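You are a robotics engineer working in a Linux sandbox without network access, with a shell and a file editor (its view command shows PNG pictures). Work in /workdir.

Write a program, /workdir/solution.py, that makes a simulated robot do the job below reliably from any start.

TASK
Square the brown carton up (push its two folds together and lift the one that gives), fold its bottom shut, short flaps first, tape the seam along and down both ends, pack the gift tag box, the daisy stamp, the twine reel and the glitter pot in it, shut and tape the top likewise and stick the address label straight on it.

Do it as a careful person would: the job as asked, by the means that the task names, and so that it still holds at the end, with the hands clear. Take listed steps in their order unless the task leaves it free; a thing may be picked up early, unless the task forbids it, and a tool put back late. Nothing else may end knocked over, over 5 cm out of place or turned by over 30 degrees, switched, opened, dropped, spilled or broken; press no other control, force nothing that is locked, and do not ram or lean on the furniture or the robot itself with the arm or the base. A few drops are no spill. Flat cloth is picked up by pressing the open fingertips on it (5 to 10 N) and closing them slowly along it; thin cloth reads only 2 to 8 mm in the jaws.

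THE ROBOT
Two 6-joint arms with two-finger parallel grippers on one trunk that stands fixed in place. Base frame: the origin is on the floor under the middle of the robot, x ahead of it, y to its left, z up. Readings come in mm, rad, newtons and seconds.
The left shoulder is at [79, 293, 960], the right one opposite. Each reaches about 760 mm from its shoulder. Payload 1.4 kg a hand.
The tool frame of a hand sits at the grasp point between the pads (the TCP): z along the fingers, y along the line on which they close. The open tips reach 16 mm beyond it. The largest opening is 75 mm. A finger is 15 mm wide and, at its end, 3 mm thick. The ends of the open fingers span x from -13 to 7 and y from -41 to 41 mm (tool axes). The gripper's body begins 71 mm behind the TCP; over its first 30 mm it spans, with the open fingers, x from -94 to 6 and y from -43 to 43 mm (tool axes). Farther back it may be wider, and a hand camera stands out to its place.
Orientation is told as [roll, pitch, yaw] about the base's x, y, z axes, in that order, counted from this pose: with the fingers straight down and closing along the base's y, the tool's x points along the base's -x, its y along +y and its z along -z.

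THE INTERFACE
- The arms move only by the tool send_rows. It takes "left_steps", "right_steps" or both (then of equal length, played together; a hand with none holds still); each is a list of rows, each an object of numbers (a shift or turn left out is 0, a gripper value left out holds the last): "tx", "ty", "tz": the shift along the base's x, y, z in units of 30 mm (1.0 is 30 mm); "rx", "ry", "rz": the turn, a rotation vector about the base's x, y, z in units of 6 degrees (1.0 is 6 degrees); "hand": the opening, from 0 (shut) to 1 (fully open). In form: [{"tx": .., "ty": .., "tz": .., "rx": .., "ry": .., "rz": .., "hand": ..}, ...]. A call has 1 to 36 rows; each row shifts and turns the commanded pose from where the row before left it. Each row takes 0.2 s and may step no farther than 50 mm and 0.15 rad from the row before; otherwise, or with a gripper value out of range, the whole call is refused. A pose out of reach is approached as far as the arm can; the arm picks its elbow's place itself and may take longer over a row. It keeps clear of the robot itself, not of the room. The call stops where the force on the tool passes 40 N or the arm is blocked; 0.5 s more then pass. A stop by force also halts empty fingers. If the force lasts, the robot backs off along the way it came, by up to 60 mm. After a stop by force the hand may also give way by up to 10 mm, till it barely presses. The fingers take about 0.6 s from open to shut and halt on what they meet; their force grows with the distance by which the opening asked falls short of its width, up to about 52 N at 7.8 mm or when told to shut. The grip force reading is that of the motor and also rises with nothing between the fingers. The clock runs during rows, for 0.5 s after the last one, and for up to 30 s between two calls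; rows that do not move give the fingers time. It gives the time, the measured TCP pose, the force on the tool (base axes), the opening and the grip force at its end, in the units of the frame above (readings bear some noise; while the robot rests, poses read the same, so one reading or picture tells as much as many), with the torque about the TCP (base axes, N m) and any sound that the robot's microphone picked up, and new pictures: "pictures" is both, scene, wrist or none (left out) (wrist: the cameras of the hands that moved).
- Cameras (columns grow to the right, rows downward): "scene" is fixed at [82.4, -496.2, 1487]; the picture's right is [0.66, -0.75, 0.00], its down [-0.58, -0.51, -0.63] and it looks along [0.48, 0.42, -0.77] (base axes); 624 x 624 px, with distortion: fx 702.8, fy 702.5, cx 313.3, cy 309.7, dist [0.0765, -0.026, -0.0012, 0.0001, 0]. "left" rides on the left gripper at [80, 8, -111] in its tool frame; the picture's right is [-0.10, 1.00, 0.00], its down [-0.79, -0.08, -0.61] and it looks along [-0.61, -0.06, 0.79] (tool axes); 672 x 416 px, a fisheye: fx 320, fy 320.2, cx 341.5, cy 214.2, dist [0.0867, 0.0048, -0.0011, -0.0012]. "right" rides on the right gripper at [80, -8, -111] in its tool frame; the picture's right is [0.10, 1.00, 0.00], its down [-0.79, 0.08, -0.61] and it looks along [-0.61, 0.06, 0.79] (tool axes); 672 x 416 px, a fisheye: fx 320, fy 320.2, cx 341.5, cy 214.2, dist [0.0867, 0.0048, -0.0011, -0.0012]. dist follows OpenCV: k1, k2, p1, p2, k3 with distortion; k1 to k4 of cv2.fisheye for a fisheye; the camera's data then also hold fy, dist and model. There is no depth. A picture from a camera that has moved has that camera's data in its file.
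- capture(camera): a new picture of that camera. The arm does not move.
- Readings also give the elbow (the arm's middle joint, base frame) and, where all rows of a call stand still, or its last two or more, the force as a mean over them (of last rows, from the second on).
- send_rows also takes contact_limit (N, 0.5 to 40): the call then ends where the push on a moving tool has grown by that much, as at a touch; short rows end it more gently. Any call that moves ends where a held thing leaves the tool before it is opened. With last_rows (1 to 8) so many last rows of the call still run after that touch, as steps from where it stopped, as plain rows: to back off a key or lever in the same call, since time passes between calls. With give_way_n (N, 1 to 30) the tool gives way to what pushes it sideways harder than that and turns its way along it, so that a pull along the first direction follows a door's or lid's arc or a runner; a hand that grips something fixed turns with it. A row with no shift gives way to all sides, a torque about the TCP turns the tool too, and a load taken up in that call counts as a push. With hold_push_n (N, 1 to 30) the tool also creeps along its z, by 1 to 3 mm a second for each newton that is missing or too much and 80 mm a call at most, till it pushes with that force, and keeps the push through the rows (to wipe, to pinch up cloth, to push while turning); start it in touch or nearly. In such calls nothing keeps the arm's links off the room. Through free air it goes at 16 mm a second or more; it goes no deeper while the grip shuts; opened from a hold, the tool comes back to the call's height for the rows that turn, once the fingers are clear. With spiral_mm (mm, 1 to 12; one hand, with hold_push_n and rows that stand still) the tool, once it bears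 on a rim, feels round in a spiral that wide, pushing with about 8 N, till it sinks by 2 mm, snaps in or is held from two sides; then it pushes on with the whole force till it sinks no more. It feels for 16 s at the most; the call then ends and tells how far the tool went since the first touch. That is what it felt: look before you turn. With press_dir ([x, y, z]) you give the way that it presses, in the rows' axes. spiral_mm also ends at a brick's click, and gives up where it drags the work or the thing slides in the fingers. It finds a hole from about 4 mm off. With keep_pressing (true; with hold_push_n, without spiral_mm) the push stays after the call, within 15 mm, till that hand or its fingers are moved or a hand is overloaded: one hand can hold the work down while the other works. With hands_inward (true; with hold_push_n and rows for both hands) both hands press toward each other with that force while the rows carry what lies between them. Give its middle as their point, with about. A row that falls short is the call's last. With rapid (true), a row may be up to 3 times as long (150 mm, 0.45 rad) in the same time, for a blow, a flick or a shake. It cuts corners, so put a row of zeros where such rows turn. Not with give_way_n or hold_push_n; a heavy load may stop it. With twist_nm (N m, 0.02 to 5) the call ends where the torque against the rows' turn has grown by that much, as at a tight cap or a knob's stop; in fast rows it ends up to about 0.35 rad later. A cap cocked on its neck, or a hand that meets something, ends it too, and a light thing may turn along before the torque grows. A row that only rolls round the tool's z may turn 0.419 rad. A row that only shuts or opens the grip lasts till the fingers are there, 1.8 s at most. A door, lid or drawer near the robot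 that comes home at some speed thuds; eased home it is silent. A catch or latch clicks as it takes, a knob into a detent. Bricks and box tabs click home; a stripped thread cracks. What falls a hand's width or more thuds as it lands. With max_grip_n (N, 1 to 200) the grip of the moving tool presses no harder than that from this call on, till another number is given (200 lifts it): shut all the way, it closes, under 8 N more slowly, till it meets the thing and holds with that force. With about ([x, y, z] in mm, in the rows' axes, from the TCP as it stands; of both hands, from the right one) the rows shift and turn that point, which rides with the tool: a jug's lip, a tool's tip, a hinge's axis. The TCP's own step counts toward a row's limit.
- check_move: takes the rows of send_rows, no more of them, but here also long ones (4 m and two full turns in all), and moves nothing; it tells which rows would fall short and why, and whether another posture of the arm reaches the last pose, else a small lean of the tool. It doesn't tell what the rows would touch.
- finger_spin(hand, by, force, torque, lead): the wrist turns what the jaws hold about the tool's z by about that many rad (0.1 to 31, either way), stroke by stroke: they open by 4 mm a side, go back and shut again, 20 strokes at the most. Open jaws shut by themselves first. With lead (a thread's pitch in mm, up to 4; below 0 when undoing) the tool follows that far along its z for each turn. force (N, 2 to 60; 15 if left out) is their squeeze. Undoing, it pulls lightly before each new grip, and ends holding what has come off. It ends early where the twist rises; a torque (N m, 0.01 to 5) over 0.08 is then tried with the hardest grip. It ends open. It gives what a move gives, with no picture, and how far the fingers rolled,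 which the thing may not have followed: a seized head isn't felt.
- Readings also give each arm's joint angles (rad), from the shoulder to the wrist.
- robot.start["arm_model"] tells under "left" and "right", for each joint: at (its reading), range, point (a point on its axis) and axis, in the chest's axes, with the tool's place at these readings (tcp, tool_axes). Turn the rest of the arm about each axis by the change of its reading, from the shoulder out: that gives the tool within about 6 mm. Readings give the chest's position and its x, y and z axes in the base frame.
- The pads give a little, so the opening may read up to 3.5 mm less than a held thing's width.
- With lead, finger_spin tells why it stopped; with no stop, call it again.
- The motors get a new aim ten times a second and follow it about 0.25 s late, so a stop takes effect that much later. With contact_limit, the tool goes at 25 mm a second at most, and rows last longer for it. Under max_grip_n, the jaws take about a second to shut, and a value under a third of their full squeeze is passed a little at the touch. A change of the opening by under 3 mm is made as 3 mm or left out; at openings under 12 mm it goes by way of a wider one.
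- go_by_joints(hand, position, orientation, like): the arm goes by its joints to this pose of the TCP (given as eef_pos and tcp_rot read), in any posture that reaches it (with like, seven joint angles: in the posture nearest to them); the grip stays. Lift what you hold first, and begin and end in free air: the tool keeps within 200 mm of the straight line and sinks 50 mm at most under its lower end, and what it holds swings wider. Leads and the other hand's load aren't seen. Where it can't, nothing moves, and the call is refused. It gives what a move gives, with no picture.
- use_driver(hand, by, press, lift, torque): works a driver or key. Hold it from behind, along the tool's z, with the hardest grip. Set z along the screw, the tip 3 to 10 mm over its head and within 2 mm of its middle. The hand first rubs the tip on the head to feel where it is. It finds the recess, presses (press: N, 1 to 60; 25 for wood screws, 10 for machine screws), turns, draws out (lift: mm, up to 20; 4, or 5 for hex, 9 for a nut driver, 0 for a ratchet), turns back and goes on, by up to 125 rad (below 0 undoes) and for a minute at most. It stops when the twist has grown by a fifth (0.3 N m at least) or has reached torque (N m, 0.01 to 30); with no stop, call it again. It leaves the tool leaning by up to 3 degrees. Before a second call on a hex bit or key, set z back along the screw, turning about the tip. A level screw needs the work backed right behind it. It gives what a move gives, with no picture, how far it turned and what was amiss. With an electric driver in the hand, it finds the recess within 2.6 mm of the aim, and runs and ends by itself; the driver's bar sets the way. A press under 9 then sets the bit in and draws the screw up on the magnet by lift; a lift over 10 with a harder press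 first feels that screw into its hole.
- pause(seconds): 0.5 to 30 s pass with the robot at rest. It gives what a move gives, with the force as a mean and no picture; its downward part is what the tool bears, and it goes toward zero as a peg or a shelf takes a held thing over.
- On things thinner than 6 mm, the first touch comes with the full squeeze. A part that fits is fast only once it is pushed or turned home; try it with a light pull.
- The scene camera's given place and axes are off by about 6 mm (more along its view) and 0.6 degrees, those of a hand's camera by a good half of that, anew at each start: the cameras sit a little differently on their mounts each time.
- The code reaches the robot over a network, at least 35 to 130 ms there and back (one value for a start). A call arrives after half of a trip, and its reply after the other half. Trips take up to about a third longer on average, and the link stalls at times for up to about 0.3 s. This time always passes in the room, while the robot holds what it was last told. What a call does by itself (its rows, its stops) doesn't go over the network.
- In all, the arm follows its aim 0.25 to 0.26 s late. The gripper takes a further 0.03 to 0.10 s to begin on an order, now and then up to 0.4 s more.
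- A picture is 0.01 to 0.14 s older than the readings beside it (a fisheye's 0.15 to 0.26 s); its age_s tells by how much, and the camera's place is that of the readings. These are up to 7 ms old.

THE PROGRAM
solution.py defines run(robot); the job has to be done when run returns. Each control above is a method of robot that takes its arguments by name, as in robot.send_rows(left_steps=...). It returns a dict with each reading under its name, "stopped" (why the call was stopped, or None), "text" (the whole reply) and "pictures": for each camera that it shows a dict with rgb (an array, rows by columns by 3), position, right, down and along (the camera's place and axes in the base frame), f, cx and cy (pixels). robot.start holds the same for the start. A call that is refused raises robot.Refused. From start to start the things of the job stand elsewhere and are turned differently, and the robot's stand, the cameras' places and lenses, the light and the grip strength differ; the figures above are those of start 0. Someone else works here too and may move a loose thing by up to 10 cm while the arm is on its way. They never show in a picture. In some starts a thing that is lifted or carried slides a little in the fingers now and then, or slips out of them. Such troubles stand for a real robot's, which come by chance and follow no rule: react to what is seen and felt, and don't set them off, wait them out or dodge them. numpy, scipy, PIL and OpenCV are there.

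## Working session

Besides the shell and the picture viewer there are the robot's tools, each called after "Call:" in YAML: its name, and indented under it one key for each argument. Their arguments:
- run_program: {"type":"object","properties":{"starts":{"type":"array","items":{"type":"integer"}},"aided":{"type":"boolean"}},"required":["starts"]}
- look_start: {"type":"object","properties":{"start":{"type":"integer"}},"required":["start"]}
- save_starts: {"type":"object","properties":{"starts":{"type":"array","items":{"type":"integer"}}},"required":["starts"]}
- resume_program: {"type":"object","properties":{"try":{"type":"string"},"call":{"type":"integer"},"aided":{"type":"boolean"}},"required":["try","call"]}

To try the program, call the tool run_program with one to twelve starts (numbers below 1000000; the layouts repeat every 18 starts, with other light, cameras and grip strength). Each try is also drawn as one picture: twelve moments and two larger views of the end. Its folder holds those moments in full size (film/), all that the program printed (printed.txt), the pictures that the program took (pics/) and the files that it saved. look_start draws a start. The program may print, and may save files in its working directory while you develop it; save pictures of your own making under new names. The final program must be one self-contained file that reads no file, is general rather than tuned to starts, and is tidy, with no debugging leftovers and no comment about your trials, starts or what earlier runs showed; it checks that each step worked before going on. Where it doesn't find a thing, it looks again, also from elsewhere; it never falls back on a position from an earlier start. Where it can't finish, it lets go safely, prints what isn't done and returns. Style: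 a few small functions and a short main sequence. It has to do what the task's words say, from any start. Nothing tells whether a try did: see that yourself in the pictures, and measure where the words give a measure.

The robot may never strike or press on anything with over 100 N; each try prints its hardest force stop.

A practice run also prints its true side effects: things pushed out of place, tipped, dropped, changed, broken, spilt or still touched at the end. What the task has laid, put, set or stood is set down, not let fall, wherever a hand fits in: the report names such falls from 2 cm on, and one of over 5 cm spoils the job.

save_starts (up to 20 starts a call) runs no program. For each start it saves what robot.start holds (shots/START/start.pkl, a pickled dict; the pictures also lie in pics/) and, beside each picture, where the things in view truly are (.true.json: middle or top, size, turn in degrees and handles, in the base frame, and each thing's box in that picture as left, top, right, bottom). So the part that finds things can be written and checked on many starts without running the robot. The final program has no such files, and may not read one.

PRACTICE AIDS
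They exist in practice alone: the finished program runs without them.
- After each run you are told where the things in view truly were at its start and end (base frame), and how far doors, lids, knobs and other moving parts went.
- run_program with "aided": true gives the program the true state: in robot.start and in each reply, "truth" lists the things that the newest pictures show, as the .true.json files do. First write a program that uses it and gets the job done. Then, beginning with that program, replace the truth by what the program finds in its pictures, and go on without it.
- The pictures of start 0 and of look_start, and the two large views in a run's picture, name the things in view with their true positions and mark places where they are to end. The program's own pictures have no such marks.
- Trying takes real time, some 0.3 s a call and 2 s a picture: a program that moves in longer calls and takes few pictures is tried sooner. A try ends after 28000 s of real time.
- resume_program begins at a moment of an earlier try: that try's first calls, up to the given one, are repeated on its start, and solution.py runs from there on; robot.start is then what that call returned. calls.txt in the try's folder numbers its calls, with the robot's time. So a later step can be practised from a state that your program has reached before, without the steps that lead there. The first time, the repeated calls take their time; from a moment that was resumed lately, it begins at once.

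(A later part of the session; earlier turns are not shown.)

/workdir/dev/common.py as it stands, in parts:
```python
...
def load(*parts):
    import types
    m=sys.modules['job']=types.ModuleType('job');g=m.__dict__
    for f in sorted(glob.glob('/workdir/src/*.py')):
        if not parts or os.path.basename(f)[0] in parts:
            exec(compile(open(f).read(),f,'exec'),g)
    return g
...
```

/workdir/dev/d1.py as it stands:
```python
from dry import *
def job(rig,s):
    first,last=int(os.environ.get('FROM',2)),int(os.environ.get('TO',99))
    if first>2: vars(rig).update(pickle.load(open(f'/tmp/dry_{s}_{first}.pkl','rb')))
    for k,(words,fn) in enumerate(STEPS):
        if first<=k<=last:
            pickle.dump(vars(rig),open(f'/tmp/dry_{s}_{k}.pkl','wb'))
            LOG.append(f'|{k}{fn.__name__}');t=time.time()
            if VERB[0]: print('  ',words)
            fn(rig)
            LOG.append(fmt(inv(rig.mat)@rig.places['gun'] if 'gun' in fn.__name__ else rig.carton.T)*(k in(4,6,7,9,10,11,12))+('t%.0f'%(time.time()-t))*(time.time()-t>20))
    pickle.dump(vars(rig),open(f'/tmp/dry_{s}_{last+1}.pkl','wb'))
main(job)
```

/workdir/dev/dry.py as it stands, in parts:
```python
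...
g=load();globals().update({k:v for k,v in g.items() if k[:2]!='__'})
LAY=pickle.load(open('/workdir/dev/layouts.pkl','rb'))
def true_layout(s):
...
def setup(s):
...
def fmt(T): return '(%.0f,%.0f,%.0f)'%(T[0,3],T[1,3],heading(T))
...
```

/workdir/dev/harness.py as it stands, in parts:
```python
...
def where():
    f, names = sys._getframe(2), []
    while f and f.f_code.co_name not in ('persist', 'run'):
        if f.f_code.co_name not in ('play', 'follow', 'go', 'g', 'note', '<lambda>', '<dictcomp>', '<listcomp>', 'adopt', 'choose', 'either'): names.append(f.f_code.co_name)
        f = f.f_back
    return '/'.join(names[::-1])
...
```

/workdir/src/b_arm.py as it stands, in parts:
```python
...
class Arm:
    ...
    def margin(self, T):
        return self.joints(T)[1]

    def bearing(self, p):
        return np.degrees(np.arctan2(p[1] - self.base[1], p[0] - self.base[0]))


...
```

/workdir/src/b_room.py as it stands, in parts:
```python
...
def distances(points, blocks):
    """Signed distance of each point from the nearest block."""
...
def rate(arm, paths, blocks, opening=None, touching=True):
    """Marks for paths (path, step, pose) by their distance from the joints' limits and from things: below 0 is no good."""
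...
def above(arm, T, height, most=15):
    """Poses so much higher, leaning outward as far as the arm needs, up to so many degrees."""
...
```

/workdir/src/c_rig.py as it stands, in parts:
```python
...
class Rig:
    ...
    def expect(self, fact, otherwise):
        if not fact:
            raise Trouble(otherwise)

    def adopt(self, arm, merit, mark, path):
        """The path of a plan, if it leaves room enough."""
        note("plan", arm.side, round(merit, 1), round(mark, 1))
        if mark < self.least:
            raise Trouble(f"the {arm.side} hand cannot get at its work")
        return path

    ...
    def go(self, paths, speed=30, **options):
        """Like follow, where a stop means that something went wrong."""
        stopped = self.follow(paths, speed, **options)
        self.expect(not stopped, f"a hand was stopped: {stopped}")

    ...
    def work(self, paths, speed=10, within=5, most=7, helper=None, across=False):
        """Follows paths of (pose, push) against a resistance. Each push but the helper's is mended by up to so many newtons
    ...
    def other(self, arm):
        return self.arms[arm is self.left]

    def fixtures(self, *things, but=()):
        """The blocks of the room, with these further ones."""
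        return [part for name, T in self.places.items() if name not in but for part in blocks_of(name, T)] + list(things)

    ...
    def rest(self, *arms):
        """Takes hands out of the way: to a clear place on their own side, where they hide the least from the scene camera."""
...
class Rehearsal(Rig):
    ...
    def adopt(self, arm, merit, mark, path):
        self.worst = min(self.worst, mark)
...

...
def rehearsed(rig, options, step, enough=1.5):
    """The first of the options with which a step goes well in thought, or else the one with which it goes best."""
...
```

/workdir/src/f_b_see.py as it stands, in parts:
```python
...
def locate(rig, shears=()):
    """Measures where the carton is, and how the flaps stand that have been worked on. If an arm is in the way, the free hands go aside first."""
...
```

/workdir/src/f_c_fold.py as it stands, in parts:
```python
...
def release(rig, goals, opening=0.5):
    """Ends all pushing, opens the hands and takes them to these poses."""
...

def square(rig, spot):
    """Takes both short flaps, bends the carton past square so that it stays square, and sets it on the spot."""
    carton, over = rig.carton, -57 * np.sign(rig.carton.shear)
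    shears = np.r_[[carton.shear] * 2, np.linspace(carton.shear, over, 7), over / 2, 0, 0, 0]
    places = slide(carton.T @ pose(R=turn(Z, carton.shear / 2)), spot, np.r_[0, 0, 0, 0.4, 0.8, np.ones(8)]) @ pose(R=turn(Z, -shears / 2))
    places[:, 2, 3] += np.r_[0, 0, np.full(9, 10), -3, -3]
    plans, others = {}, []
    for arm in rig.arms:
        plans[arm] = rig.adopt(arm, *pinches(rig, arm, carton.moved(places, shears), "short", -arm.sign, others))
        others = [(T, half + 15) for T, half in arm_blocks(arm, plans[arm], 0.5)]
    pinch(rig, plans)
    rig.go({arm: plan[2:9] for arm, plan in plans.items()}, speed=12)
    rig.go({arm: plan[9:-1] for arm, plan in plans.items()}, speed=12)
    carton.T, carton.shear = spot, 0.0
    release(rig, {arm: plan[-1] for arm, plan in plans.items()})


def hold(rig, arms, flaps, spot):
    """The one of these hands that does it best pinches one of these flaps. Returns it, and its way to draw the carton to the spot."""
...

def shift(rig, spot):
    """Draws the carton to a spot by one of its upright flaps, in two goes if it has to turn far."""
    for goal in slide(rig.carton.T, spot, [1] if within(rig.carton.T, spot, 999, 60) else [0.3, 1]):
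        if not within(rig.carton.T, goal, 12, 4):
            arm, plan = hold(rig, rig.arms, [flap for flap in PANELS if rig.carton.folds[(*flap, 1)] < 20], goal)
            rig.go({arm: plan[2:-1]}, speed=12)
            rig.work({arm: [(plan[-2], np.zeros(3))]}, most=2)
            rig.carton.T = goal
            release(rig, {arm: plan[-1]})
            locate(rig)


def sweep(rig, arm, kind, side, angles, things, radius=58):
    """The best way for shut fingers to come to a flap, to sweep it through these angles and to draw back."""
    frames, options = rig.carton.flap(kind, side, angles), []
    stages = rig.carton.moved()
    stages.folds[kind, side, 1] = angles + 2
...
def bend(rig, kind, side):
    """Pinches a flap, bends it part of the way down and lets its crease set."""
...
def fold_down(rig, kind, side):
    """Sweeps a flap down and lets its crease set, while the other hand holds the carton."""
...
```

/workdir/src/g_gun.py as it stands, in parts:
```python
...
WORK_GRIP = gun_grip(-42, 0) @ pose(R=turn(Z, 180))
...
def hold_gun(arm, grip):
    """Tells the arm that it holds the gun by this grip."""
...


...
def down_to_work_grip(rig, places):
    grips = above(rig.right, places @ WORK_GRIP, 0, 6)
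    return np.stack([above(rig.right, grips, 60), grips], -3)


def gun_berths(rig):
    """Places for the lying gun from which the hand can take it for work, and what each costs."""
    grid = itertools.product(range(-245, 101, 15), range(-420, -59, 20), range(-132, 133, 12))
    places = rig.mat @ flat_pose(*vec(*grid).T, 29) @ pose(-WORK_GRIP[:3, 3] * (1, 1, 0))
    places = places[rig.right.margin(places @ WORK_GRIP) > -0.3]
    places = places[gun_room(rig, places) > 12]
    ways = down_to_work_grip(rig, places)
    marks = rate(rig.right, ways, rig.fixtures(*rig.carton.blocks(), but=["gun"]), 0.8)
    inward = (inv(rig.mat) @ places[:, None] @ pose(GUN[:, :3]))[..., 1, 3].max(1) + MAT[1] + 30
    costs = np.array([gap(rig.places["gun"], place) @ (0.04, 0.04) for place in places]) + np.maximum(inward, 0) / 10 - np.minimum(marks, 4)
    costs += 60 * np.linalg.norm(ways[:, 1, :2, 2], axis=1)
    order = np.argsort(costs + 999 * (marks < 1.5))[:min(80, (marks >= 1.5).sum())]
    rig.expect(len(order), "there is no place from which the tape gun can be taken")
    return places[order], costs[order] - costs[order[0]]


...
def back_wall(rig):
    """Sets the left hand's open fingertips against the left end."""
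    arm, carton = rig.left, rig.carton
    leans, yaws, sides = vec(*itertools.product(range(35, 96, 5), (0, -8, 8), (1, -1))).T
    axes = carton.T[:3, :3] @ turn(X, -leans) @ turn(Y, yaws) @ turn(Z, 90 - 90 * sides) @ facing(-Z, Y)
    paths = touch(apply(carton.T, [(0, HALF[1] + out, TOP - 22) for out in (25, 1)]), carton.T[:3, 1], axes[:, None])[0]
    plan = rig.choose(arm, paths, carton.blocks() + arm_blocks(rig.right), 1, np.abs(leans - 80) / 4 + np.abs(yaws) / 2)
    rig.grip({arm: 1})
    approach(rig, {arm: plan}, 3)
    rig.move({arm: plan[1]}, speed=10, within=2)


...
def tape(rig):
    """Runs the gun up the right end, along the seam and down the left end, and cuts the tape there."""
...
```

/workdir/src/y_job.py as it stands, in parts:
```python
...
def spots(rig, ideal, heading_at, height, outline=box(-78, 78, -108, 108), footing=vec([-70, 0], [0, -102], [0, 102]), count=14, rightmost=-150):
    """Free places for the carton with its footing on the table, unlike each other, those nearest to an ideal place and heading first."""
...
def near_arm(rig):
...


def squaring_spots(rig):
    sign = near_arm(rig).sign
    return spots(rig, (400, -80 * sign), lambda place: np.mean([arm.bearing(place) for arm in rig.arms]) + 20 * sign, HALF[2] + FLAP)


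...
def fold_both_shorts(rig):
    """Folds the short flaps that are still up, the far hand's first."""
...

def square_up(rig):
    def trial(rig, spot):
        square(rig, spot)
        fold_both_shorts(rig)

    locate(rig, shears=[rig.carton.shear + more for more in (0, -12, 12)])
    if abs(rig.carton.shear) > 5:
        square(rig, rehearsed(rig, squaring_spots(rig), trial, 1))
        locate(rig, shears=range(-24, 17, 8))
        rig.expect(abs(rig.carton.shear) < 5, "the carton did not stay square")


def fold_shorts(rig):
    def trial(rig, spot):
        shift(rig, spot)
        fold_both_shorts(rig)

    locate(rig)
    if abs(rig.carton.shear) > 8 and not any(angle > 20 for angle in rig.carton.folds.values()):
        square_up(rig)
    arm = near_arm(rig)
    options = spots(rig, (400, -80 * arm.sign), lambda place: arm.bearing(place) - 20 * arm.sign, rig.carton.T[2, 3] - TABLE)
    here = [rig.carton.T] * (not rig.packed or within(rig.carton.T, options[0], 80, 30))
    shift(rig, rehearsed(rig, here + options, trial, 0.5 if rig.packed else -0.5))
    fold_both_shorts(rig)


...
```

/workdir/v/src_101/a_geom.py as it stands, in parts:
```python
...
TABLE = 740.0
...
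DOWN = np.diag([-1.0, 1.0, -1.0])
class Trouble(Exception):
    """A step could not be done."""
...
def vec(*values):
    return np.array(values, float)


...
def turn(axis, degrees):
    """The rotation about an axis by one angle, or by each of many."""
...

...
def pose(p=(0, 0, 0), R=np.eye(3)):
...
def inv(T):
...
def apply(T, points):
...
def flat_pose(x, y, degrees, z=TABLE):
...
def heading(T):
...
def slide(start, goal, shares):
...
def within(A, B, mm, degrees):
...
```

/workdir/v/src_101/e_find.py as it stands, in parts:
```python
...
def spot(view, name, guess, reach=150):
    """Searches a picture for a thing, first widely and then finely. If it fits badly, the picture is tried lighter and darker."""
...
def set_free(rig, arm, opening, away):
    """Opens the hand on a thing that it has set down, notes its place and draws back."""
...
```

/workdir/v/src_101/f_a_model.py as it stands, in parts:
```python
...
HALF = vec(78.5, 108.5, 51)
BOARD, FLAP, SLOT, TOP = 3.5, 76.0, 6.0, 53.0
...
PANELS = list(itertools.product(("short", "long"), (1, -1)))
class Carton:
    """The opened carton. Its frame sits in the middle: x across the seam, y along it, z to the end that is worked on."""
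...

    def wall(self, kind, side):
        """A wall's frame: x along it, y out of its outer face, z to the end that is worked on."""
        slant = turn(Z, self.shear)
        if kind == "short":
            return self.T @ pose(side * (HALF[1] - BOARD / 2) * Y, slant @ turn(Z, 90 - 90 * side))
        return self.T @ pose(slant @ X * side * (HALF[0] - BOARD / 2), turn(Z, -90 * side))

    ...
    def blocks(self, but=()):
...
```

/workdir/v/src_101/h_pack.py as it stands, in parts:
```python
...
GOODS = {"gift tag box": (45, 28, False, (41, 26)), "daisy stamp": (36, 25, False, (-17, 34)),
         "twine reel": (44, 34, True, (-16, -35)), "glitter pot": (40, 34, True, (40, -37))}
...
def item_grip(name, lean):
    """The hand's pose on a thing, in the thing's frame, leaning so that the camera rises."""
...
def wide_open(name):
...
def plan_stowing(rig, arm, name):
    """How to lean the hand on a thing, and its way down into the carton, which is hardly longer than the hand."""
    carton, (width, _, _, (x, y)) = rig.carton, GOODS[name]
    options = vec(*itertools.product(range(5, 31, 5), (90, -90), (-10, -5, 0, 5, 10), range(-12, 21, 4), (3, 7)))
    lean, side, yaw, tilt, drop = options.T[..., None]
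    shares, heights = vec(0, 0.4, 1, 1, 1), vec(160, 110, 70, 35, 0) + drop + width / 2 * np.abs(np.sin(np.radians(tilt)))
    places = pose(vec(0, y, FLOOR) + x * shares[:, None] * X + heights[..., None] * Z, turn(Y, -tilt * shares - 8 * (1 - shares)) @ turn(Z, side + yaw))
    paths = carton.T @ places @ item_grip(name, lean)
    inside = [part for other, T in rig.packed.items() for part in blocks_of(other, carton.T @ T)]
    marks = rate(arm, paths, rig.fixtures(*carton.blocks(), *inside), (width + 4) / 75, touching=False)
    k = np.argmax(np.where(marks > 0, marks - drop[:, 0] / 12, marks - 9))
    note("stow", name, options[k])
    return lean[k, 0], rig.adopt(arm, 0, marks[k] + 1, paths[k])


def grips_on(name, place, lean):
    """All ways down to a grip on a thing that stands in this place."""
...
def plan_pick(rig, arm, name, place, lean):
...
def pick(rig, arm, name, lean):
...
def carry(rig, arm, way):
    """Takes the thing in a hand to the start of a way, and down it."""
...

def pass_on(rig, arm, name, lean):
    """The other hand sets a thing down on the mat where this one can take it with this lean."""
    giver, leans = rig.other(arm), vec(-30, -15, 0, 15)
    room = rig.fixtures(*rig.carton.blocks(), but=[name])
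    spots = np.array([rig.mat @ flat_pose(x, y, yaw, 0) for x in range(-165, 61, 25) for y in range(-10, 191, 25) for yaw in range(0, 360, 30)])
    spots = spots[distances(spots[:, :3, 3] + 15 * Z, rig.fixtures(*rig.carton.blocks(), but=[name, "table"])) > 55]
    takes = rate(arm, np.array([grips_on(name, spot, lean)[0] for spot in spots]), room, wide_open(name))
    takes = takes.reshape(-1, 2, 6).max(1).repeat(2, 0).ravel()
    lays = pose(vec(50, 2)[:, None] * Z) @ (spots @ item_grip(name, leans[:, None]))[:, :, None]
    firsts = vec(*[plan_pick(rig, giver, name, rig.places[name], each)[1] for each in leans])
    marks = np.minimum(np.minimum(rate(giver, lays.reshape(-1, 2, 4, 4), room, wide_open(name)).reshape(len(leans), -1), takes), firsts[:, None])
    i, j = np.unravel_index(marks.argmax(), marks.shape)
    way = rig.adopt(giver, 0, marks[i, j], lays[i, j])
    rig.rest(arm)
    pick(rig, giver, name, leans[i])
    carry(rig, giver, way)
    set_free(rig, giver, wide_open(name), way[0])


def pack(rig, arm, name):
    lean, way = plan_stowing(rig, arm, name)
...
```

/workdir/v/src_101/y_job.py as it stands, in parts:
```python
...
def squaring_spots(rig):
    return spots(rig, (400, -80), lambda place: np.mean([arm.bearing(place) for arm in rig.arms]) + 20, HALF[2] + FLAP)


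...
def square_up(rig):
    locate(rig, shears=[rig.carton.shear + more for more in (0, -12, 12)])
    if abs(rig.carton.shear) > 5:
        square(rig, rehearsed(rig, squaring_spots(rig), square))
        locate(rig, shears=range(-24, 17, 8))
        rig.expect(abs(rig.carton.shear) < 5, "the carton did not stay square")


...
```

```bash
cd /workdir; python3 - <<'E'
import sys; sys.path.insert(0,'/workdir/dev'); from ed import *
sub('y_job.py','''    sign = near_arm(rig).sign
    return spots(rig, (400, -80 * sign), lambda place: np.mean([arm.bearing(place) for arm in rig.arms]) + 20 * sign, HALF[2] + FLAP)''',
'''    return spots(rig, (400, -80), lambda place: np.mean([arm.bearing(place) for arm in rig.arms]) + 20, HALF[2] + FLAP)''')
sub('y_job.py','''def square_up(rig):
    def trial(rig, spot):
        square(rig, spot)
        fold_both_shorts(rig)

''','''def square_up(rig):
''')
sub('y_job.py','squaring_spots(rig), trial, 1))','squaring_spots(rig), square))')
sub('y_job.py','''    here = [rig.carton.T] * (not rig.packed or within(rig.carton.T, options[0], 80, 30))
    shift(rig, rehearsed(rig, here + options, trial, 0.5 if rig.packed else -0.5))
''','''    shift(rig, rehearsed(rig, [rig.carton.T] * within(rig.carton.T, options[0], 80, 30) + options, trial, 0.4))
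''')
sub('y_job.py','not any(angle > 20 for angle in rig.carton.folds.values())','rig.carton.is_tube()')
sub('f_a_model.py','''    def wall(self''','''    def is_tube(self):
        return max(self.folds.values()) < 20

    def wall(self''')
sub('f_c_fold.py','''def square(rig, spot):
    """Takes both short flaps, bends the carton past square so that it stays square, and sets it on the spot."""
    carton, over = rig.carton, -57 * np.sign(rig.carton.shear)
''','''def square(rig, spot, past=57):
    """Takes both short flaps, bends the carton so far past square that it stays square, and sets it on the spot."""
    carton, over = rig.carton, -past * np.sign(rig.carton.shear)
''')
fn('f_c_fold.py','shift','''
def shift(rig, spot):
    """Draws the carton to a spot by its upright flaps, in two goes if it has to turn far. While no flap is folded, it takes both hands to keep it square."""
    for goal in slide(rig.carton.T, spot, [1] if within(rig.carton.T, spot, 999, 60) else [0.3, 1]):
        if within(rig.carton.T, goal, 12, 4):
            continue
        if rig.carton.is_tube():
            square(rig, goal, 0)
        else:
            arm, plan = hold(rig, rig.arms, [flap for flap in PANELS if rig.carton.folds[(*flap, 1)] < 20], goal)
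            rig.go({arm: plan[2:-1]}, speed=12)
            rig.work({arm: [(plan[-2], np.zeros(3))]}, most=2)
            rig.carton.T = goal
            release(rig, {arm: plan[-1]})
        locate(rig)
''')
E
cd dev; export OMP_NUM_THREADS=1; FROM=3 timeout 500 python3 d1.py 5,13
```

```text
5 |3stand <0:4.3> l4  |4square_up <12:1.5> l4 r1 (566,31,35) |5fold_shorts <0:0.5> l6 r4 l1 l9 r3 l1 r11 l3  |6fold_longs TROUBLE there is no place where the hands can do the work cpu66
Traceback (most recent call last):
  File "/workdir/dev/d1.py", line 13, in <module>
    main(job)
    ~~~~^^^^^
  File "/workdir/dev/dry.py", line 60, in main
    for s in ss[1::2]: one(s)
                       ~~~^^^
  File "/workdir/dev/dry.py", line 55, in one
    try: job(rig,s)
         ~~~^^^^^^^
  File "/workdir/dev/d1.py", line 10, in job
    fn(rig)
    ~~^^^^^
  File "/workdir/src/y_job.py", line 200, in pack_goods
    shift(rig, rehearsed(rig, spots(rig, (425, -215 * arm.sign), arm.bearing, TOP), trial, 0.8))
               ~~~~~~~~~^^^^^^^^^^^^^^^^^^^^^^^^^^^^^^^^^^^^^^^^^^^^^^^^^^^^^^^^^^^^^^^^^^^^^^^
  File "/workdir/src/c_rig.py", line 224, in rehearsed
    step(trial, option)
    ~~~~^^^^^^^^^^^^^^^
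  File "/workdir/src/y_job.py", line 195, in trial
    pack(rig, near_arm(rig), name)
    ~~~~^^^^^^^^^^^^^^^^^^^^^^^^^^
  File "/workdir/src/h_pack.py", line 86, in pack
    pass_on(rig, arm, name, lean)
    ~~~~~~~^^^^^^^^^^^^^^^^^^^^^^
  File "/workdir/src/h_pack.py", line 70, in pass_on
    takes = rate(arm, np.array([grips_on(name, spot, lean)[0] for spot in spots]), room, wide_open(name))
  File "/workdir/src/b_room.py", line 92, in rate
    q, margin = arm.joints(paths)
                ~~~~~~~~~~^^^^^^^
  File "/workdir/src/b_arm.py", line 59, in joints
    W = T @ inv(FLANGE)
        ~~^~~~~~~~~~~~~
ValueError: matmul: Input operand 1 has a mismatch in its core dimension 0, with gufunc signature (n?,k),(k,m?)->(n?,m?) (size 4 is different from 0)
```

```bash
cd /workdir/dev; cat > t93.py <<'E'
from dry import *
s=int(sys.argv[1])
rig=setup(s); vars(rig).update(pickle.load(open(f'/tmp/dry_{s}_6.pkl','rb')))
M=inv(rig.mat); c=rig.carton; z=c.T[2,3]
rig.rest(*rig.arms)
def mark(t,f):
    t.worst=99
    try: f(t); return '%5.1f'%t.worst
    except Trouble as e: return '%5.0f@%s'%(t.worst,[x.name for x in traceback.extract_tb(e.__traceback__)][3][:6])
def taping(t):
    t.places.pop('gun'); t.right.goal=pose(t.right.base,turn(Z,t.right.bearing(t.carton.T[:3,3])-35))@pose((330,0,-40),DOWN); hold_gun(t.right,WORK_GRIP); tape(t)
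for x in (-160,-140):
  for y in range(-30,91,30):
    p=apply(rig.mat,(x,y,0))
    for more in (15,27,39):
        T=flat_pose(p[0],p[1],rig.right.bearing(p)+more,z)
        def fresh(longs=None):
            t=trial(rig,-2.5); t.carton.T=T
            if longs: t.carton.folds['long',1,1]=t.carton.folds['long',-1,1]=longs
            return t
        t0=time.time()
        t=fresh(); b=mark(t,lambda t:bend(t,'long',-1)); t=fresh(); t.carton.folds['long',-1,1]=32; a=mark(t,lambda t:bend(t,'long',1))
        tp=mark(fresh(52),taping)
        try: n=len(gun_berths(fresh())[0])
        except Trouble: n=0
        print(x,y,more,'base',fmt(T),'| bend near',b,'far',a,'| tape',tp,'| berths',n,flush=True)
E
cat > t94.py <<'E'
from dry import *
for s in (5,13,14):
    rig=setup(s); rig.carton=Carton(flat_pose(520,100,0,793))
    print(s,'tray',fmt(rig.places['tray']),'feeder',fmt(rig.places['feeder']),'gun',fmt(rig.places['gun']))
    for n in GOODS:
        print('  ',n,fmt(rig.places[n]),'r%.0f'%np.linalg.norm((rig.places[n][:3,3]-rig.left.base)[:2]),[round(float(plan_pick(rig,rig.left,n,rig.places[n],l)[1]),1) for l in (-30,-15,0,5,10,15,20,25,30)])
E
export OMP_NUM_THREADS=1; (python3 t94.py; FROM=6 TO=8 python3 d1.py 13) > /tmp/o1 & timeout 280 python3 t93.py 5; wait; cat /tmp/o1
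```

```text
-160 -30 15 base (496,102,58) | bend near   5.3 far   4.1 | tape   3.1 | berths 0
-160 -30 27 base (496,102,70) | bend near   5.0 far   3.9 | tape   4.1 | berths 0
-160 -30 39 base (496,102,82) | bend near   5.6 far   4.3 | tape   -58@roll | berths 0
-160 0 15 base (475,123,61) | bend near   4.5 far   2.7 | tape   4.1 | berths 0
-160 0 27 base (475,123,73) | bend near   3.8 far   4.1 | tape   4.2 | berths 0
-160 0 39 base (475,123,85) | bend near   3.9 far   3.6 | tape   -58@roll | berths 1
-160 30 15 base (454,145,63) | bend near   2.5 far   1.0 | tape   4.1 | berths 1
-160 30 27 base (454,145,75) | bend near   2.0 far   2.2 | tape   4.1 | berths 2
-160 30 39 base (454,145,87) | bend near   2.5 far   2.2 | tape   -59@roll | berths 3
-160 60 15 base (433,166,66) | bend near    -6@either far    -5@either | tape   3.5 | berths 4
-160 60 27 base (433,166,78) | bend near    -6@either far   1.5 | tape   4.0 | berths 5
-160 60 39 base (433,166,90) | bend near   2.3 far  -1.3 | tape   -60@roll | berths 6
-160 90 15 base (411,187,69) | bend near   -12@either far   -10@either | tape   -10@steady | berths 8
-160 90 27 base (411,187,81) | bend near   -12@either far    -5@either | tape   2.2 | berths 10
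-160 90 39 base (411,187,93) | bend near   0.5 far    -6@either | tape   -62@roll | berths 14
-140 -30 15 base (510,116,58) | bend near   5.7 far   4.4 | tape   3.3 | berths 0
-140 -30 27 base (510,116,70) | bend near   5.2 far   4.1 | tape   3.2 | berths 0
-140 -30 39 base (510,116,82) | bend near   5.8 far   4.4 | tape   -69@roll | berths 0
-140 0 15 base (489,138,61) | bend near   4.9 far   3.3 | tape   3.6 | berths 0
-140 0 27 base (489,138,73) | bend near   4.3 far   4.2 | tape   1.8 | berths 1
-140 0 39 base (489,138,85) | bend near   4.3 far   3.9 | tape   -69@roll | berths 2
-140 30 15 base (468,159,63) | bend near   2.5 far   1.6 | tape   0.3 | berths 2
-140 30 27 base (468,159,75) | bend near   2.4 far   2.4 | tape   4.1 | berths 3
-140 30 39 base (468,159,87) | bend near   3.8 far   3.8 | tape   -70@roll | berths 5
-140 60 15 base (447,180,66) | bend near    -6@either far   0.6 | tape   2.1 | berths 6
-140 60 27 base (447,180,78) | bend near   1.2 far   0.8 | tape   3.6 | berths 6
-140 60 39 base (447,180,90) | bend near   0.2 far   1.1 | tape   -71@roll | berths 9
-140 90 15 base (426,201,69) | bend near   -11@either far    -5@either | tape   -11@steady | berths 10
-140 90 27 base (426,201,81) | bend near    -8@either far    -5@either | tape   2.3 | berths 13
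-140 90 39 base (426,201,93) | bend near  -1.3 far    -5@either | tape   -73@roll | berths 18
5 tray (271,391,34) feeder (420,503,41) gun (810,-30,48)
   gift tag box (285,446,124) r268 [5.0, 6.0, 6.7, 6.7, 6.7, 6.7, 6.3, 5.7, 3.7]
   daisy stamp (260,333,124) r202 [4.5, 4.9, 5.6, 5.6, 5.7, 5.7, 5.2, 4.4, -1.1]
   twine reel (213,402,124) r184 [-19.4, -3.6, 2.6, 4.4, 4.1, 3.9, 5.6, 3.5, 2.2]
   glitter pot (332,376,124) r282 [7.5, 7.8, 8.2, 8.1, 8.1, 8.0, 7.7, 6.9, 5.9]
13 tray (250,368,27) feeder (377,494,36) gun (822,-10,49)
   gift tag box (270,421,117) r242 [4.6, 4.9, 4.9, 5.1, 5.3, 5.4, 5.4, 4.6, -1.7]
   daisy stamp (232,312,117) r172 [-13.0, -7.8, -7.2, -1.9, 3.0, 5.5, 5.1, 4.4, 3.4]
   twine reel (194,386,117) r159 [-38.1, -26.6, -14.0, -15.1, -11.1, -6.2, -3.6, -2.1, 0.8]
   glitter pot (309,345,117) r253 [7.3, 7.5, 8.1, 8.1, 8.0, 7.9, 7.1, 6.5, 5.8]
14 tray (276,390,45) feeder (431,517,45) gun (806,-22,45)
   gift tag box (279,447,135) r263 [5.8, 6.4, 6.8, 6.8, 6.8, 6.7, 6.3, 5.6, 4.8]
   daisy stamp (276,331,135) r218 [2.8, -1.9, 5.8, 5.8, 5.8, 5.8, 3.8, -8.3, -16.0]
   twine reel (217,390,135) r181 [-21.2, -10.5, -0.1, 1.6, 1.9, 4.1, 4.5, 5.3, 2.6]
   glitter pot (339,386,135) r292 [7.5, 7.9, 8.2, 8.1, 8.0, 7.9, 7.5, 7.0, 6.5]
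13 |6fold_longs <5:1.6> r9 l10 r2 l2 l4 l7 r7 (454,123,74)t34 |7tape_end r4 l4 r9 l7 r9 r12 l3 r12 r11 r12 r12 (454,123,74) |8turn_over <0:1.7> r2 l5 l6  cpu41
```

```bash
cd /workdir/dev; cat > t95.py <<'E'
from dry import *
s=int(sys.argv[1])
rig=setup(s); vars(rig).update(pickle.load(open(f'/tmp/dry_{s}_6.pkl','rb')))
M=inv(rig.mat); c=rig.carton; z=c.T[2,3]
print(fmt(c.T))
for T in spots(rig, (455, -120), lambda place: rig.right.bearing(place) + 27, z - TABLE, count=24, rightmost=-30):
    t=trial(rig,-1.5); out=[]
    try:
        for n,f in (('shift',lambda t:shift(t,T)),('ready',ready_gun),('longs',fold_both_longs),('tape',run_tape)):
            t.worst=99; out.append(n); f(t); out.append('%.1f'%t.worst)
            if n=='ready': out.append(fmt(M@t.places['gun']))
    except Trouble as e: out.append('%.1f@%s'%(t.worst,'/'.join([x.name[:6] for x in traceback.extract_tb(e.__traceback__)][1:-2])))
    print(fmt(M@T),'%.0f'%(heading(T)-rig.right.bearing(T[:3,3])),*out,flush=True)
E
export OMP_NUM_THREADS=1; timeout 280 python3 t95.py 5
```

```text
(468,145,-1)
(-160,-30,25) 27 shift 4.4 ready 99.0@ready_
(-160,10,29) 27 shift 4.3 ready 99.0@ready_
(-120,-30,25) 27 shift 3.3 ready 99.0@ready_
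(-160,-30,37) 39 shift 3.3 ready 99.0@ready_
(-160,-30,13) 15 shift 3.3 ready 99.0@ready_
(-170,50,33) 27 shift 4.8 ready 1.5 (-210,-260,-84) longs -5.9@fold_b/bend/either/adopt
(-120,10,29) 27 shift 3.3 ready 1.5 (-210,-260,-84) longs -12.6@fold_b/press_/sweep/adopt
(-160,10,41) 39 shift 3.3 ready 5.3 (-190,-250,-30) longs 3.3 tape -110.9@run_ta/lift_g/take_g/reach_/<lambd/adopt
(-160,10,17) 15 shift 7.7 ready 99.0@ready_
(-80,-30,25) 27 shift 3.3 ready 1.6 (-210,-260,-84) longs -59.8@fold_b/press_/sweep/adopt
(-120,-30,37) 39 shift 3.3 ready 5.3 (-190,-250,-30) longs 4.6 tape -110.9@run_ta/lift_g/take_g/reach_/<lambd/adopt
(-120,-30,13) 15 shift 3.3 ready 99.0@ready_
(-130,50,32) 27 shift 3.3 ready 2.7 (-210,-240,-84) longs 0.6 tape -53.0@run_ta/tape/roll/choose/adopt
(-160,-30,1) 3 shift 3.3 ready 99.0@ready_
(-150,80,35) 27 shift 3.3 ready 3.3 (-210,-260,-84) longs -7.7@fold_b/bend/either/adopt
(-150,-30,49) 51 shift 3.3 ready 5.3 (-190,-250,-30) longs 6.4 tape -110.9@run_ta/lift_g/take_g/reach_/<lambd/adopt
(-80,10,29) 27 shift 3.3 ready 4.6 (-202,-135,-72) longs -31.9@fold_b/press_/sweep/adopt
(-160,50,21) 15 shift 7.7 ready 1.5 (-210,-260,-84) longs -2.6@fold_b/bend/either/adopt
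(-120,10,41) 39 shift 3.3 ready 2.5 (-210,-240,-84) longs 3.9 tape 3.0@run_ta/tape/travel
(-120,10,17) 15 shift 6.4 ready 1.1 (-210,-260,-84) longs -128.3@fold_b/press_/sweep/adopt
(-140,40,43) 39 shift 3.3 ready 2.6 (-210,-240,-84) longs 3.1 tape -73.0@run_ta/tape/roll/choose/adopt
(-90,50,32) 27 shift 3.3 ready 5.3 (-210,-260,-84) longs -27.9@fold_b/press_/sweep/adopt
(-160,10,5) 3 shift 3.3 ready 99.0@ready_
(-50,-10,27) 27 shift 2.3 ready 5.2@ready_/swing_/rest/travel
```

```bash
cd /workdir; python3 - <<'E'
import sys; sys.path.insert(0,'/workdir/dev'); from ed import *
sub('g_gun.py','places @ WORK_GRIP, 0, 6)','places @ WORK_GRIP, 0, 12)')
sub('g_gun.py','''return np.stack([above(rig.right, grips, 60), grips], -3)''','''return np.stack([above(rig.right, grips, 60), grips], -3)''')
sub('g_gun.py','''    places = places[rig.right.margin(places @ WORK_GRIP) > -0.3]''','''    places = places[rig.right.margin(places @ WORK_GRIP) > -0.5]''')
sub('g_gun.py','''    rig.expect(len(order), "there is no place from which the tape gun can be taken")
''','''    if not len(order):
        raise Trouble("there is no place from which the tape gun can be taken")
''')
sub('h_pack.py','''    k = np.argmax(np.where(marks > 0, marks - drop[:, 0] / 12, marks - 9))''',
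'''    at_once = np.isin(lean[:, 0], [each for each in range(5, 31, 5) if plan_pick(rig, arm, name, rig.places[name], each)[1] > 1])
    k = np.argmax(np.where(marks > 0, marks - drop[:, 0] / 12 + at_once, marks - 9))''')
fn('h_pack.py','pass_on','''
def pass_on(rig, arm, name, lean):
    """The hand that gets at a thing best sets it down on the mat where this one can take it with this lean."""
    leans, room = vec(-30, -15, 0, 15, 30, 45), rig.fixtures(*rig.carton.blocks(), but=[name])
    firsts = {each: vec(*[plan_pick(rig, each, name, rig.places[name], slant)[1] for slant in leans]) for each in rig.arms}
    giver = max(rig.arms, key=lambda each: firsts[each].max())
    spots = np.array([rig.mat @ flat_pose(x, y, yaw, 0) for x in range(-165, 61, 25) for y in range(-185, 191, 25) for yaw in range(0, 360, 30)])
    spots = spots[(distances(spots[:, :3, 3] + 15 * Z, rig.fixtures(*rig.carton.blocks(), but=[name, "table"])) > 55)
                  & (np.linalg.norm(spots[:, :3, 3] - giver.base, axis=1) < 680)]
    takes = rate(arm, np.array([grips_on(name, spot, lean)[0] for spot in spots]), room, wide_open(name))
    takes = takes.reshape(-1, 2, 6).max(1).repeat(2, 0).ravel()
    lays = pose(vec(50, 2)[:, None] * Z) @ (spots @ item_grip(name, leans[:, None]))[:, :, None]
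    marks = np.minimum(np.minimum(rate(giver, lays.reshape(-1, 2, 4, 4), room, wide_open(name)).reshape(len(leans), -1), takes), firsts[giver][:, None] - np.abs(leans)[:, None] / 100)
    i, j = np.unravel_index(marks.argmax(), marks.shape)
    way = rig.adopt(giver, 0, marks[i, j], lays[i, j])
    rig.rest(rig.other(giver))
    pick(rig, giver, name, leans[i])
    carry(rig, giver, way)
    set_free(rig, giver, wide_open(name), way[0])
''')
E
cd dev; export OMP_NUM_THREADS=1; FROM=9 timeout 500 python3 d1.py 13 > /tmp/o1 2>&1 & FROM=6 timeout 500 python3 d1.py 5; wait; cat /tmp/o1
```

```text
5 |6fold_longs TROUBLE there is no place where the hands can do the work cpu60
13 |9pack_goods <6:-1.2> l9 l8 l5 l5 l-1! l5 l1 l1 l2 l6 l1 l6 (489,201,-13)t51 |10fold_shorts <0:2.8> l10 l10 r3 r11 l3 (432,116,-6) |11fold_longs TROUBLE there is no place where the hands can do the work cpu118
```

```bash
cd /workdir/dev; sed -i 's|_6.pkl|_{sys.argv[2]}.pkl|; s|print(fmt(c.T))|print(fmt(c.T),fmt(M@c.T),"gun",fmt(M@rig.places["gun"]))|; s|(.tape.,run_tape))|("tape",run_tape),("label",lambda t:t.packed and lay_label(t)))|; s|count=24|count=14|' t95.py; export OMP_NUM_THREADS=1; timeout 280 python3 t95.py 13 11 > /tmp/o1 & timeout 280 python3 t95.py 5 6; wait; cat /tmp/o1
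```

```text
(468,145,-1) (-150,20,-46) gun (-30,-345,3)
(-160,-30,25) 27 shift 4.4 ready 99.0@
(-160,10,29) 27 shift 4.3 ready 5.3 (-190,-250,-30) longs 3.0 tape -110.9@run_ta/lift_g/take_g/reach_/<lambd/adopt
(-120,-30,25) 27 shift 3.3 ready 5.3 (-190,-250,-30) longs -8.7@fold_b/press_/sweep/adopt
(-160,-30,37) 39 shift 3.3 ready 99.0@
(-160,-30,13) 15 shift 3.3 ready 99.0@
(-170,50,33) 27 shift 4.8 ready 1.5 (-210,-260,-84) longs -5.9@fold_b/bend/either/adopt
(-120,10,29) 27 shift 3.3 ready 1.5 (-210,-260,-84) longs -12.6@fold_b/press_/sweep/adopt
(-160,10,41) 39 shift 3.3 ready 5.3 (-190,-250,-30) longs 3.3 tape -110.9@run_ta/lift_g/take_g/reach_/<lambd/adopt
(-160,10,17) 15 shift 7.7 ready 5.3 (-190,-250,-30) longs -57.6@fold_b/press_/sweep/adopt
(-80,-30,25) 27 shift 3.3 ready 1.6 (-210,-260,-84) longs -59.8@fold_b/press_/sweep/adopt
(-120,-30,37) 39 shift 3.3 ready 5.3 (-190,-250,-30) longs 4.6 tape -110.9@run_ta/lift_g/take_g/reach_/<lambd/adopt
(-120,-30,13) 15 shift 3.3 ready 99.0@
(-130,50,32) 27 shift 3.3 ready 1.8 (-210,-220,-84) longs 0.6 tape -1.7@run_ta/tape/roll/choose/adopt
(-160,-30,1) 3 shift 3.3 ready 5.3 (-190,-250,-10) longs -177.8@fold_b/press_/sweep/adopt
(432,116,-6) (-140,20,-51) gun (-206,-242,36)
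(-160,20,30) 27 shift 10.2 ready 99.0 (-206,-242,36) longs -9.1@fold_b/bend/either/adopt
(-120,20,30) 27 shift 10.1 ready 99.0 (-206,-242,36) longs -1.5@fold_b/bend/either/adopt
(-170,60,34) 27 shift 9.8 ready 99.0 (-206,-242,36) longs -13.8@fold_b/bend/either/adopt
(-160,10,41) 39 shift 9.5 ready 99.0 (-206,-242,36) longs 3.4 tape -47.5@run_ta/tape/back_w/choose/adopt
(-160,10,17) 15 shift 10.3 ready 99.0 (-206,-242,36) longs -7.6@fold_b/press_/sweep/adopt
(-130,60,34) 27 shift 9.7 ready 99.0 (-206,-242,36) longs -12.7@fold_b/bend/either/adopt
(-90,40,32) 27 shift 10.0 ready 99.0 (-206,-242,36) longs -4.4@fold_b/bend/either/adopt
(-150,90,37) 27 shift 9.8 ready 99.0 (-206,-242,36) longs -13.8@fold_b/bend/either/adopt
(-110,10,17) 15 shift 10.6 ready 99.0 (-206,-242,36) longs -47.7@fold_b/press_/sweep/adopt
(-140,40,44) 39 shift 7.8 ready 99.0 (-206,-242,36) longs -0.5 tape -47.5@run_ta/tape/back_w/choose/adopt
(-60,20,30) 27 shift 10.0 ready 99.0 (-206,-242,36) longs -8.8@fold_b/press_/sweep/adopt
(-160,10,5) 3 shift 7.8 ready 99.0 (-206,-242,36) longs -1.9@fold_b/bend/either/adopt
(-160,60,22) 15 shift 9.7 ready 99.0 (-206,-242,36) longs -13.8@fold_b/bend/either/adopt
(-30,-10,27) 27 shift 9.8 ready 99.0 (-206,-242,36) longs -25.0@fold_b/press_/sweep/adopt
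```

```bash
cd /workdir/dev; cat > t96.py <<'E'
from dry import *
rig=setup(13); vars(rig).update(pickle.load(open(f'/tmp/dry_13_11.pkl','rb')))
s=int(sys.argv[1])
if s!=13:
    o=setup(s); rig.mat=o.mat; rig.places={k:v for k,v in o.places.items() if k in rig.places}
rig.places['gun']=rig.mat@pose((0,-320,29))
M=inv(rig.mat); c=rig.carton; z=c.T[2,3]
rig.rest(*rig.arms)
def mark(t,f):
    t.worst=99
    try: f(t); return '%5.1f       '%t.worst
    except Trouble as e: return '%5.0f@%-6s'%(t.worst,[x.name for x in traceback.extract_tb(e.__traceback__)][-3][:6])
def taping(t):
    t.places.pop('gun'); t.right.goal=pose(t.right.base,turn(Z,t.right.bearing(t.carton.T[:3,3])-35))@pose((330,0,-40),DOWN); hold_gun(t.right,WORK_GRIP); tape(t)
for x,y in ((-160,-30),(-160,10),(-160,50),(-130,-30),(-130,10),(-130,50)):
    p=apply(rig.mat,(x,y,0))
    for more in (21,33):
        T=flat_pose(p[0],p[1],rig.right.bearing(p)+more,z)
        def fresh(far=0,near=0,packed=True):
            t=trial(rig,-2.5); t.carton.T=T; t.packed=t.packed if packed else {}
            t.carton.folds['long',1,1],t.carton.folds['long',-1,1]=far,near
            return t
        print(x,y,more,'bend near',mark(fresh(packed=0),lambda t:bend(t,'long',-1)),'far',mark(fresh(0,32,0),lambda t:bend(t,'long',1)),
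          '| sweep near',mark(fresh(),lambda t:fold_down(t,'long',-1)),'far',mark(fresh(),lambda t:fold_down(t,'long',1)),'| press',mark(fresh(32,32),press_long),'| tape',mark(fresh(52,52),taping),'label',mark(fresh(90,90),lay_label),flush=True)
E
export OMP_NUM_THREADS=1; timeout 280 python3 t96.py 13 > /tmp/o1 & timeout 280 python3 t96.py 5; wait; echo; cat /tmp/o1
```

```text
-160 -30 21 bend near   2.4        far   1.6        | sweep near   7.0        far   5.3        | press   -28@adopt  | tape   3.3        label   4.4       
-160 -30 33 bend near   2.1        far   3.1        | sweep near   7.2        far   6.5        | press   6.8        | tape   2.5        label   5.4       
-160 10 21 bend near    -9@adopt  far   0.6        | sweep near   6.8        far   6.0        | press   -15@adopt  | tape   0.7        label   4.9       
-160 10 33 bend near  -0.2        far   1.4        | sweep near   7.0        far   5.6        | press   6.8        | tape   -16@adopt  label   5.1       
-160 50 21 bend near   -12@adopt  far    -6@adopt  | sweep near   7.0        far   6.1        | press    -4@adopt  | tape   -32@adopt  label   5.2       
-160 50 33 bend near   -12@adopt  far   -10@adopt  | sweep near   6.9        far   5.8        | press   7.1        | tape   -47@adopt  label   4.7       
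-130 -30 21 bend near   4.1        far   1.7        | sweep near   6.9        far   3.0        | press   -34@adopt  | tape   3.3        label   4.4       
-130 -30 33 bend near   1.8        far   3.4        | sweep near   7.2        far   5.4        | press   6.5        | tape   -53@adopt  label   5.3       
-130 10 21 bend near   1.9        far   0.7        | sweep near   7.1        far   3.0        | press   -40@adopt  | tape   2.8        label   5.0       
-130 10 33 bend near   0.7        far   2.4        | sweep near   7.2        far   5.6        | press   6.6        | tape   -53@adopt  label   4.4       
-130 50 21 bend near    -9@adopt  far   1.1        | sweep near   7.3        far   3.0        | press   -30@adopt  | tape   -10@adopt  label   3.9       
-130 50 33 bend near    -5@adopt  far  -1.1        | sweep near   7.0        far   5.8        | press   6.6        | tape   -27@adopt  label   4.7       

-160 -30 21 bend near    -9@adopt  far   1.6        | sweep near   6.8        far   6.3        | press   4.2        | tape  -0.9        label   5.1       
-160 -30 33 bend near   -11@adopt  far   2.0        | sweep near   6.7        far   6.7        | press   7.4        | tape   -26@adopt  label   5.3       
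-160 10 21 bend near   -13@adopt  far    -6@adopt  | sweep near   6.8        far   6.4        | press   6.1        | tape   -39@adopt  label   5.5       
-160 10 33 bend near   -13@adopt  far   -10@adopt  | sweep near   6.5        far   6.8        | press   7.2        | tape   -47@adopt  label   5.1       
-160 50 21 bend near   -13@adopt  far   -12@adopt  | sweep near   6.5        far   6.3        | press   7.0        | tape   -47@adopt  label   5.0       
-160 50 33 bend near   -13@adopt  far   -12@adopt  | sweep near   6.2        far   6.8        | press   7.2        | tape   -47@adopt  label   4.8       
-130 -30 21 bend near  -2.3        far   1.2        | sweep near   6.3        far   5.9        | press   -10@adopt  | tape   1.5        label   5.2       
-130 -30 33 bend near  -0.4        far   2.7        | sweep near   6.8        far   6.6        | press   6.9        | tape    -5@adopt  label   5.3       
-130 10 21 bend near   -11@adopt  far   0.6        | sweep near   6.9        far   6.1        | press   2.0        | tape   -18@adopt  label   5.5       
-130 10 33 bend near   -11@adopt  far   -10@adopt  | sweep near   6.6        far   6.7        | press   7.1        | tape   -38@adopt  label   5.0       
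-130 50 21 bend near   -13@adopt  far   -10@adopt  | sweep near   6.9        far   6.5        | press   3.5        | tape   -47@adopt  label   5.8       
-130 50 33 bend near   -13@adopt  far   -10@adopt  | sweep near   6.3        far   6.7        | press   7.2        | tape   -47@adopt  label   4.7       
```

```bash
cd /workdir/dev; python3 - <<'E'
import sys; sys.path.insert(0,'/workdir/dev'); from ed import *
sub('g_gun.py','itertools.product(range(35, 96, 5), (0, -8, 8), (1, -1))','itertools.product(range(10, 96, 5), (0, -8, 8), (1, -1))')
E
cat > t97.py <<'E'
from dry import *
for s in map(int,sys.argv[1].split(',')):
  rig=setup(13); vars(rig).update(pickle.load(open(f'/tmp/dry_13_11.pkl','rb')))
  o=setup(s); rig.mat=o.mat; rig.places={k:v for k,v in o.places.items() if k in rig.places}
  M=inv(rig.mat); c=rig.carton; z=c.T[2,3]
  rig.rest(*rig.arms)
  def mark(t,f):
    t.worst=99
    try: f(t); return '%5.1f       '%t.worst
    except Trouble as e: return '%5.0f@%-6s'%(t.worst,[x.name for x in traceback.extract_tb(e.__traceback__) if x.name not in('adopt','choose','either')][-1][:6])
  def taping(t):
    t.places.pop('gun'); t.right.goal=pose(t.right.base,turn(Z,t.right.bearing(t.carton.T[:3,3])-35))@pose((330,0,-40),DOWN); hold_gun(t.right,WORK_GRIP); tape(t)
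  for T in spots(rig, (455, -120), lambda place: rig.right.bearing(place) + 27, z - TABLE, count=7, rightmost=-30):
        def fresh(far=0,near=0,packed=True):
            t=trial(rig,-2.5); t.carton.T=T; t.packed=t.packed if packed else {}
            t.carton.folds['long',1,1],t.carton.folds['long',-1,1]=far,near
            return t
        print(s,fmt(M@T),'%.0f'%(heading(T)-rig.right.bearing(T[:3,3])),'bend near',mark(fresh(packed=0),lambda t:bend(t,'long',-1)),'far',mark(fresh(0,32,0),lambda t:bend(t,'long',1)),
          '| press00',mark(fresh(),press_long),'32',mark(fresh(32,32),press_long),'| tape',mark(fresh(52,52),taping),flush=True)
E
export OMP_NUM_THREADS=1; timeout 280 python3 t97.py 13,5 > /tmp/o1 & timeout 280 python3 t97.py 10,1; wait; echo; cat /tmp/o1
```

```text
10 (20,40,55) 27 bend near   -14@bend   far   4.4        | press00   5.5        32   6.9        | tape    -9@back_w
10 (20,0,50) 27 bend near   -12@bend   far   5.0        | press00   4.8        32   6.6        | tape    -7@back_w
10 (0,70,61) 27 bend near   -14@bend   far   0.5        | press00   5.5        32   6.9        | tape    -9@back_w
10 (-10,20,55) 27 bend near   -15@bend   far  -0.0        | press00   5.1        32   6.7        | tape    -9@back_w
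10 (30,10,39) 15 bend near    -9@bend   far   1.9        | press00   3.6        32   3.6        | tape   2.9       
10 (20,40,67) 39 bend near  -0.5        far   2.7        | press00   5.8        32   7.1        | tape    -9@back_w
10 (20,50,45) 15 bend near   -12@bend   far   1.8        | press00   4.9        32   6.0        | tape   0.5       
1 (10,30,52) 27 bend near    -9@bend   far   5.1        | press00   5.6        32   6.7        | tape   0.3       
1 (10,70,57) 27 bend near    -9@bend   far   4.4        | press00   5.5        32   7.1        | tape   0.7       
1 (10,-10,47) 27 bend near  -2.0        far   5.4        | press00   4.8        32   5.5        | tape  -0.6       
1 (-20,50,56) 27 bend near   -12@bend   far   4.8        | press00   5.5        32   7.0        | tape    -9@back_w
1 (-20,10,51) 27 bend near   -12@bend   far   5.3        | press00   5.1        32   6.8        | tape    -4@back_w
1 (10,30,40) 15 bend near   4.1        far   2.7        | press00  -2.0        32  -2.0        | tape   4.0       
1 (10,30,64) 39 bend near   -12@bend   far   6.0        | press00   5.8        32   7.0        | tape    -7@back_w

13 (-160,-30,25) 27 bend near   -11@bend   far   2.5        | press00   5.1        32   7.2        | tape    -7@back_w
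13 (-120,-30,25) 27 bend near   0.6        far   2.7        | press00   5.2        32   5.2        | tape   0.2       
13 (-160,10,29) 27 bend near   -13@bend   far   -10@bend   | press00   5.7        32   7.0        | tape    -9@back_w
13 (-160,-30,13) 15 bend near    -9@bend   far   0.7        | press00   -28@sweep  32   -28@sweep  | tape   1.6       
13 (-160,-30,37) 39 bend near   -11@bend   far   4.9        | press00   5.9        32   6.9        | tape    -9@back_w
13 (-120,10,29) 27 bend near   -11@bend   far   0.4        | press00   5.6        32   7.2        | tape    -9@back_w
13 (-170,50,33) 27 bend near   -13@bend   far   -12@bend   | press00   5.8        32   7.0        | tape    -9@back_w
5 (-160,-30,25) 27 bend near   1.5        far   2.8        | press00   3.6        32   3.5        | tape   2.2       
5 (-160,10,29) 27 bend near    -9@bend   far   0.9        | press00   5.1        32   5.1        | tape    -4@back_w
5 (-120,-30,25) 27 bend near   2.5        far   2.7        | press00   -10@sweep  32   -10@sweep  | tape   3.5       
5 (-160,-30,37) 39 bend near   2.9        far   3.9        | press00   5.6        32   6.8        | tape   0.6       
5 (-160,-30,13) 15 bend near   4.2        far   0.7        | press00   -46@sweep  32   -45@sweep  | tape   2.7       
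5 (-170,50,33) 27 bend near   -13@bend   far   -10@bend   | press00   5.7        32   7.1        | tape    -9@back_w
5 (-120,10,29) 27 bend near   2.1        far   1.0        | press00    -8@sweep  32    -8@sweep  | tape   2.6       
```

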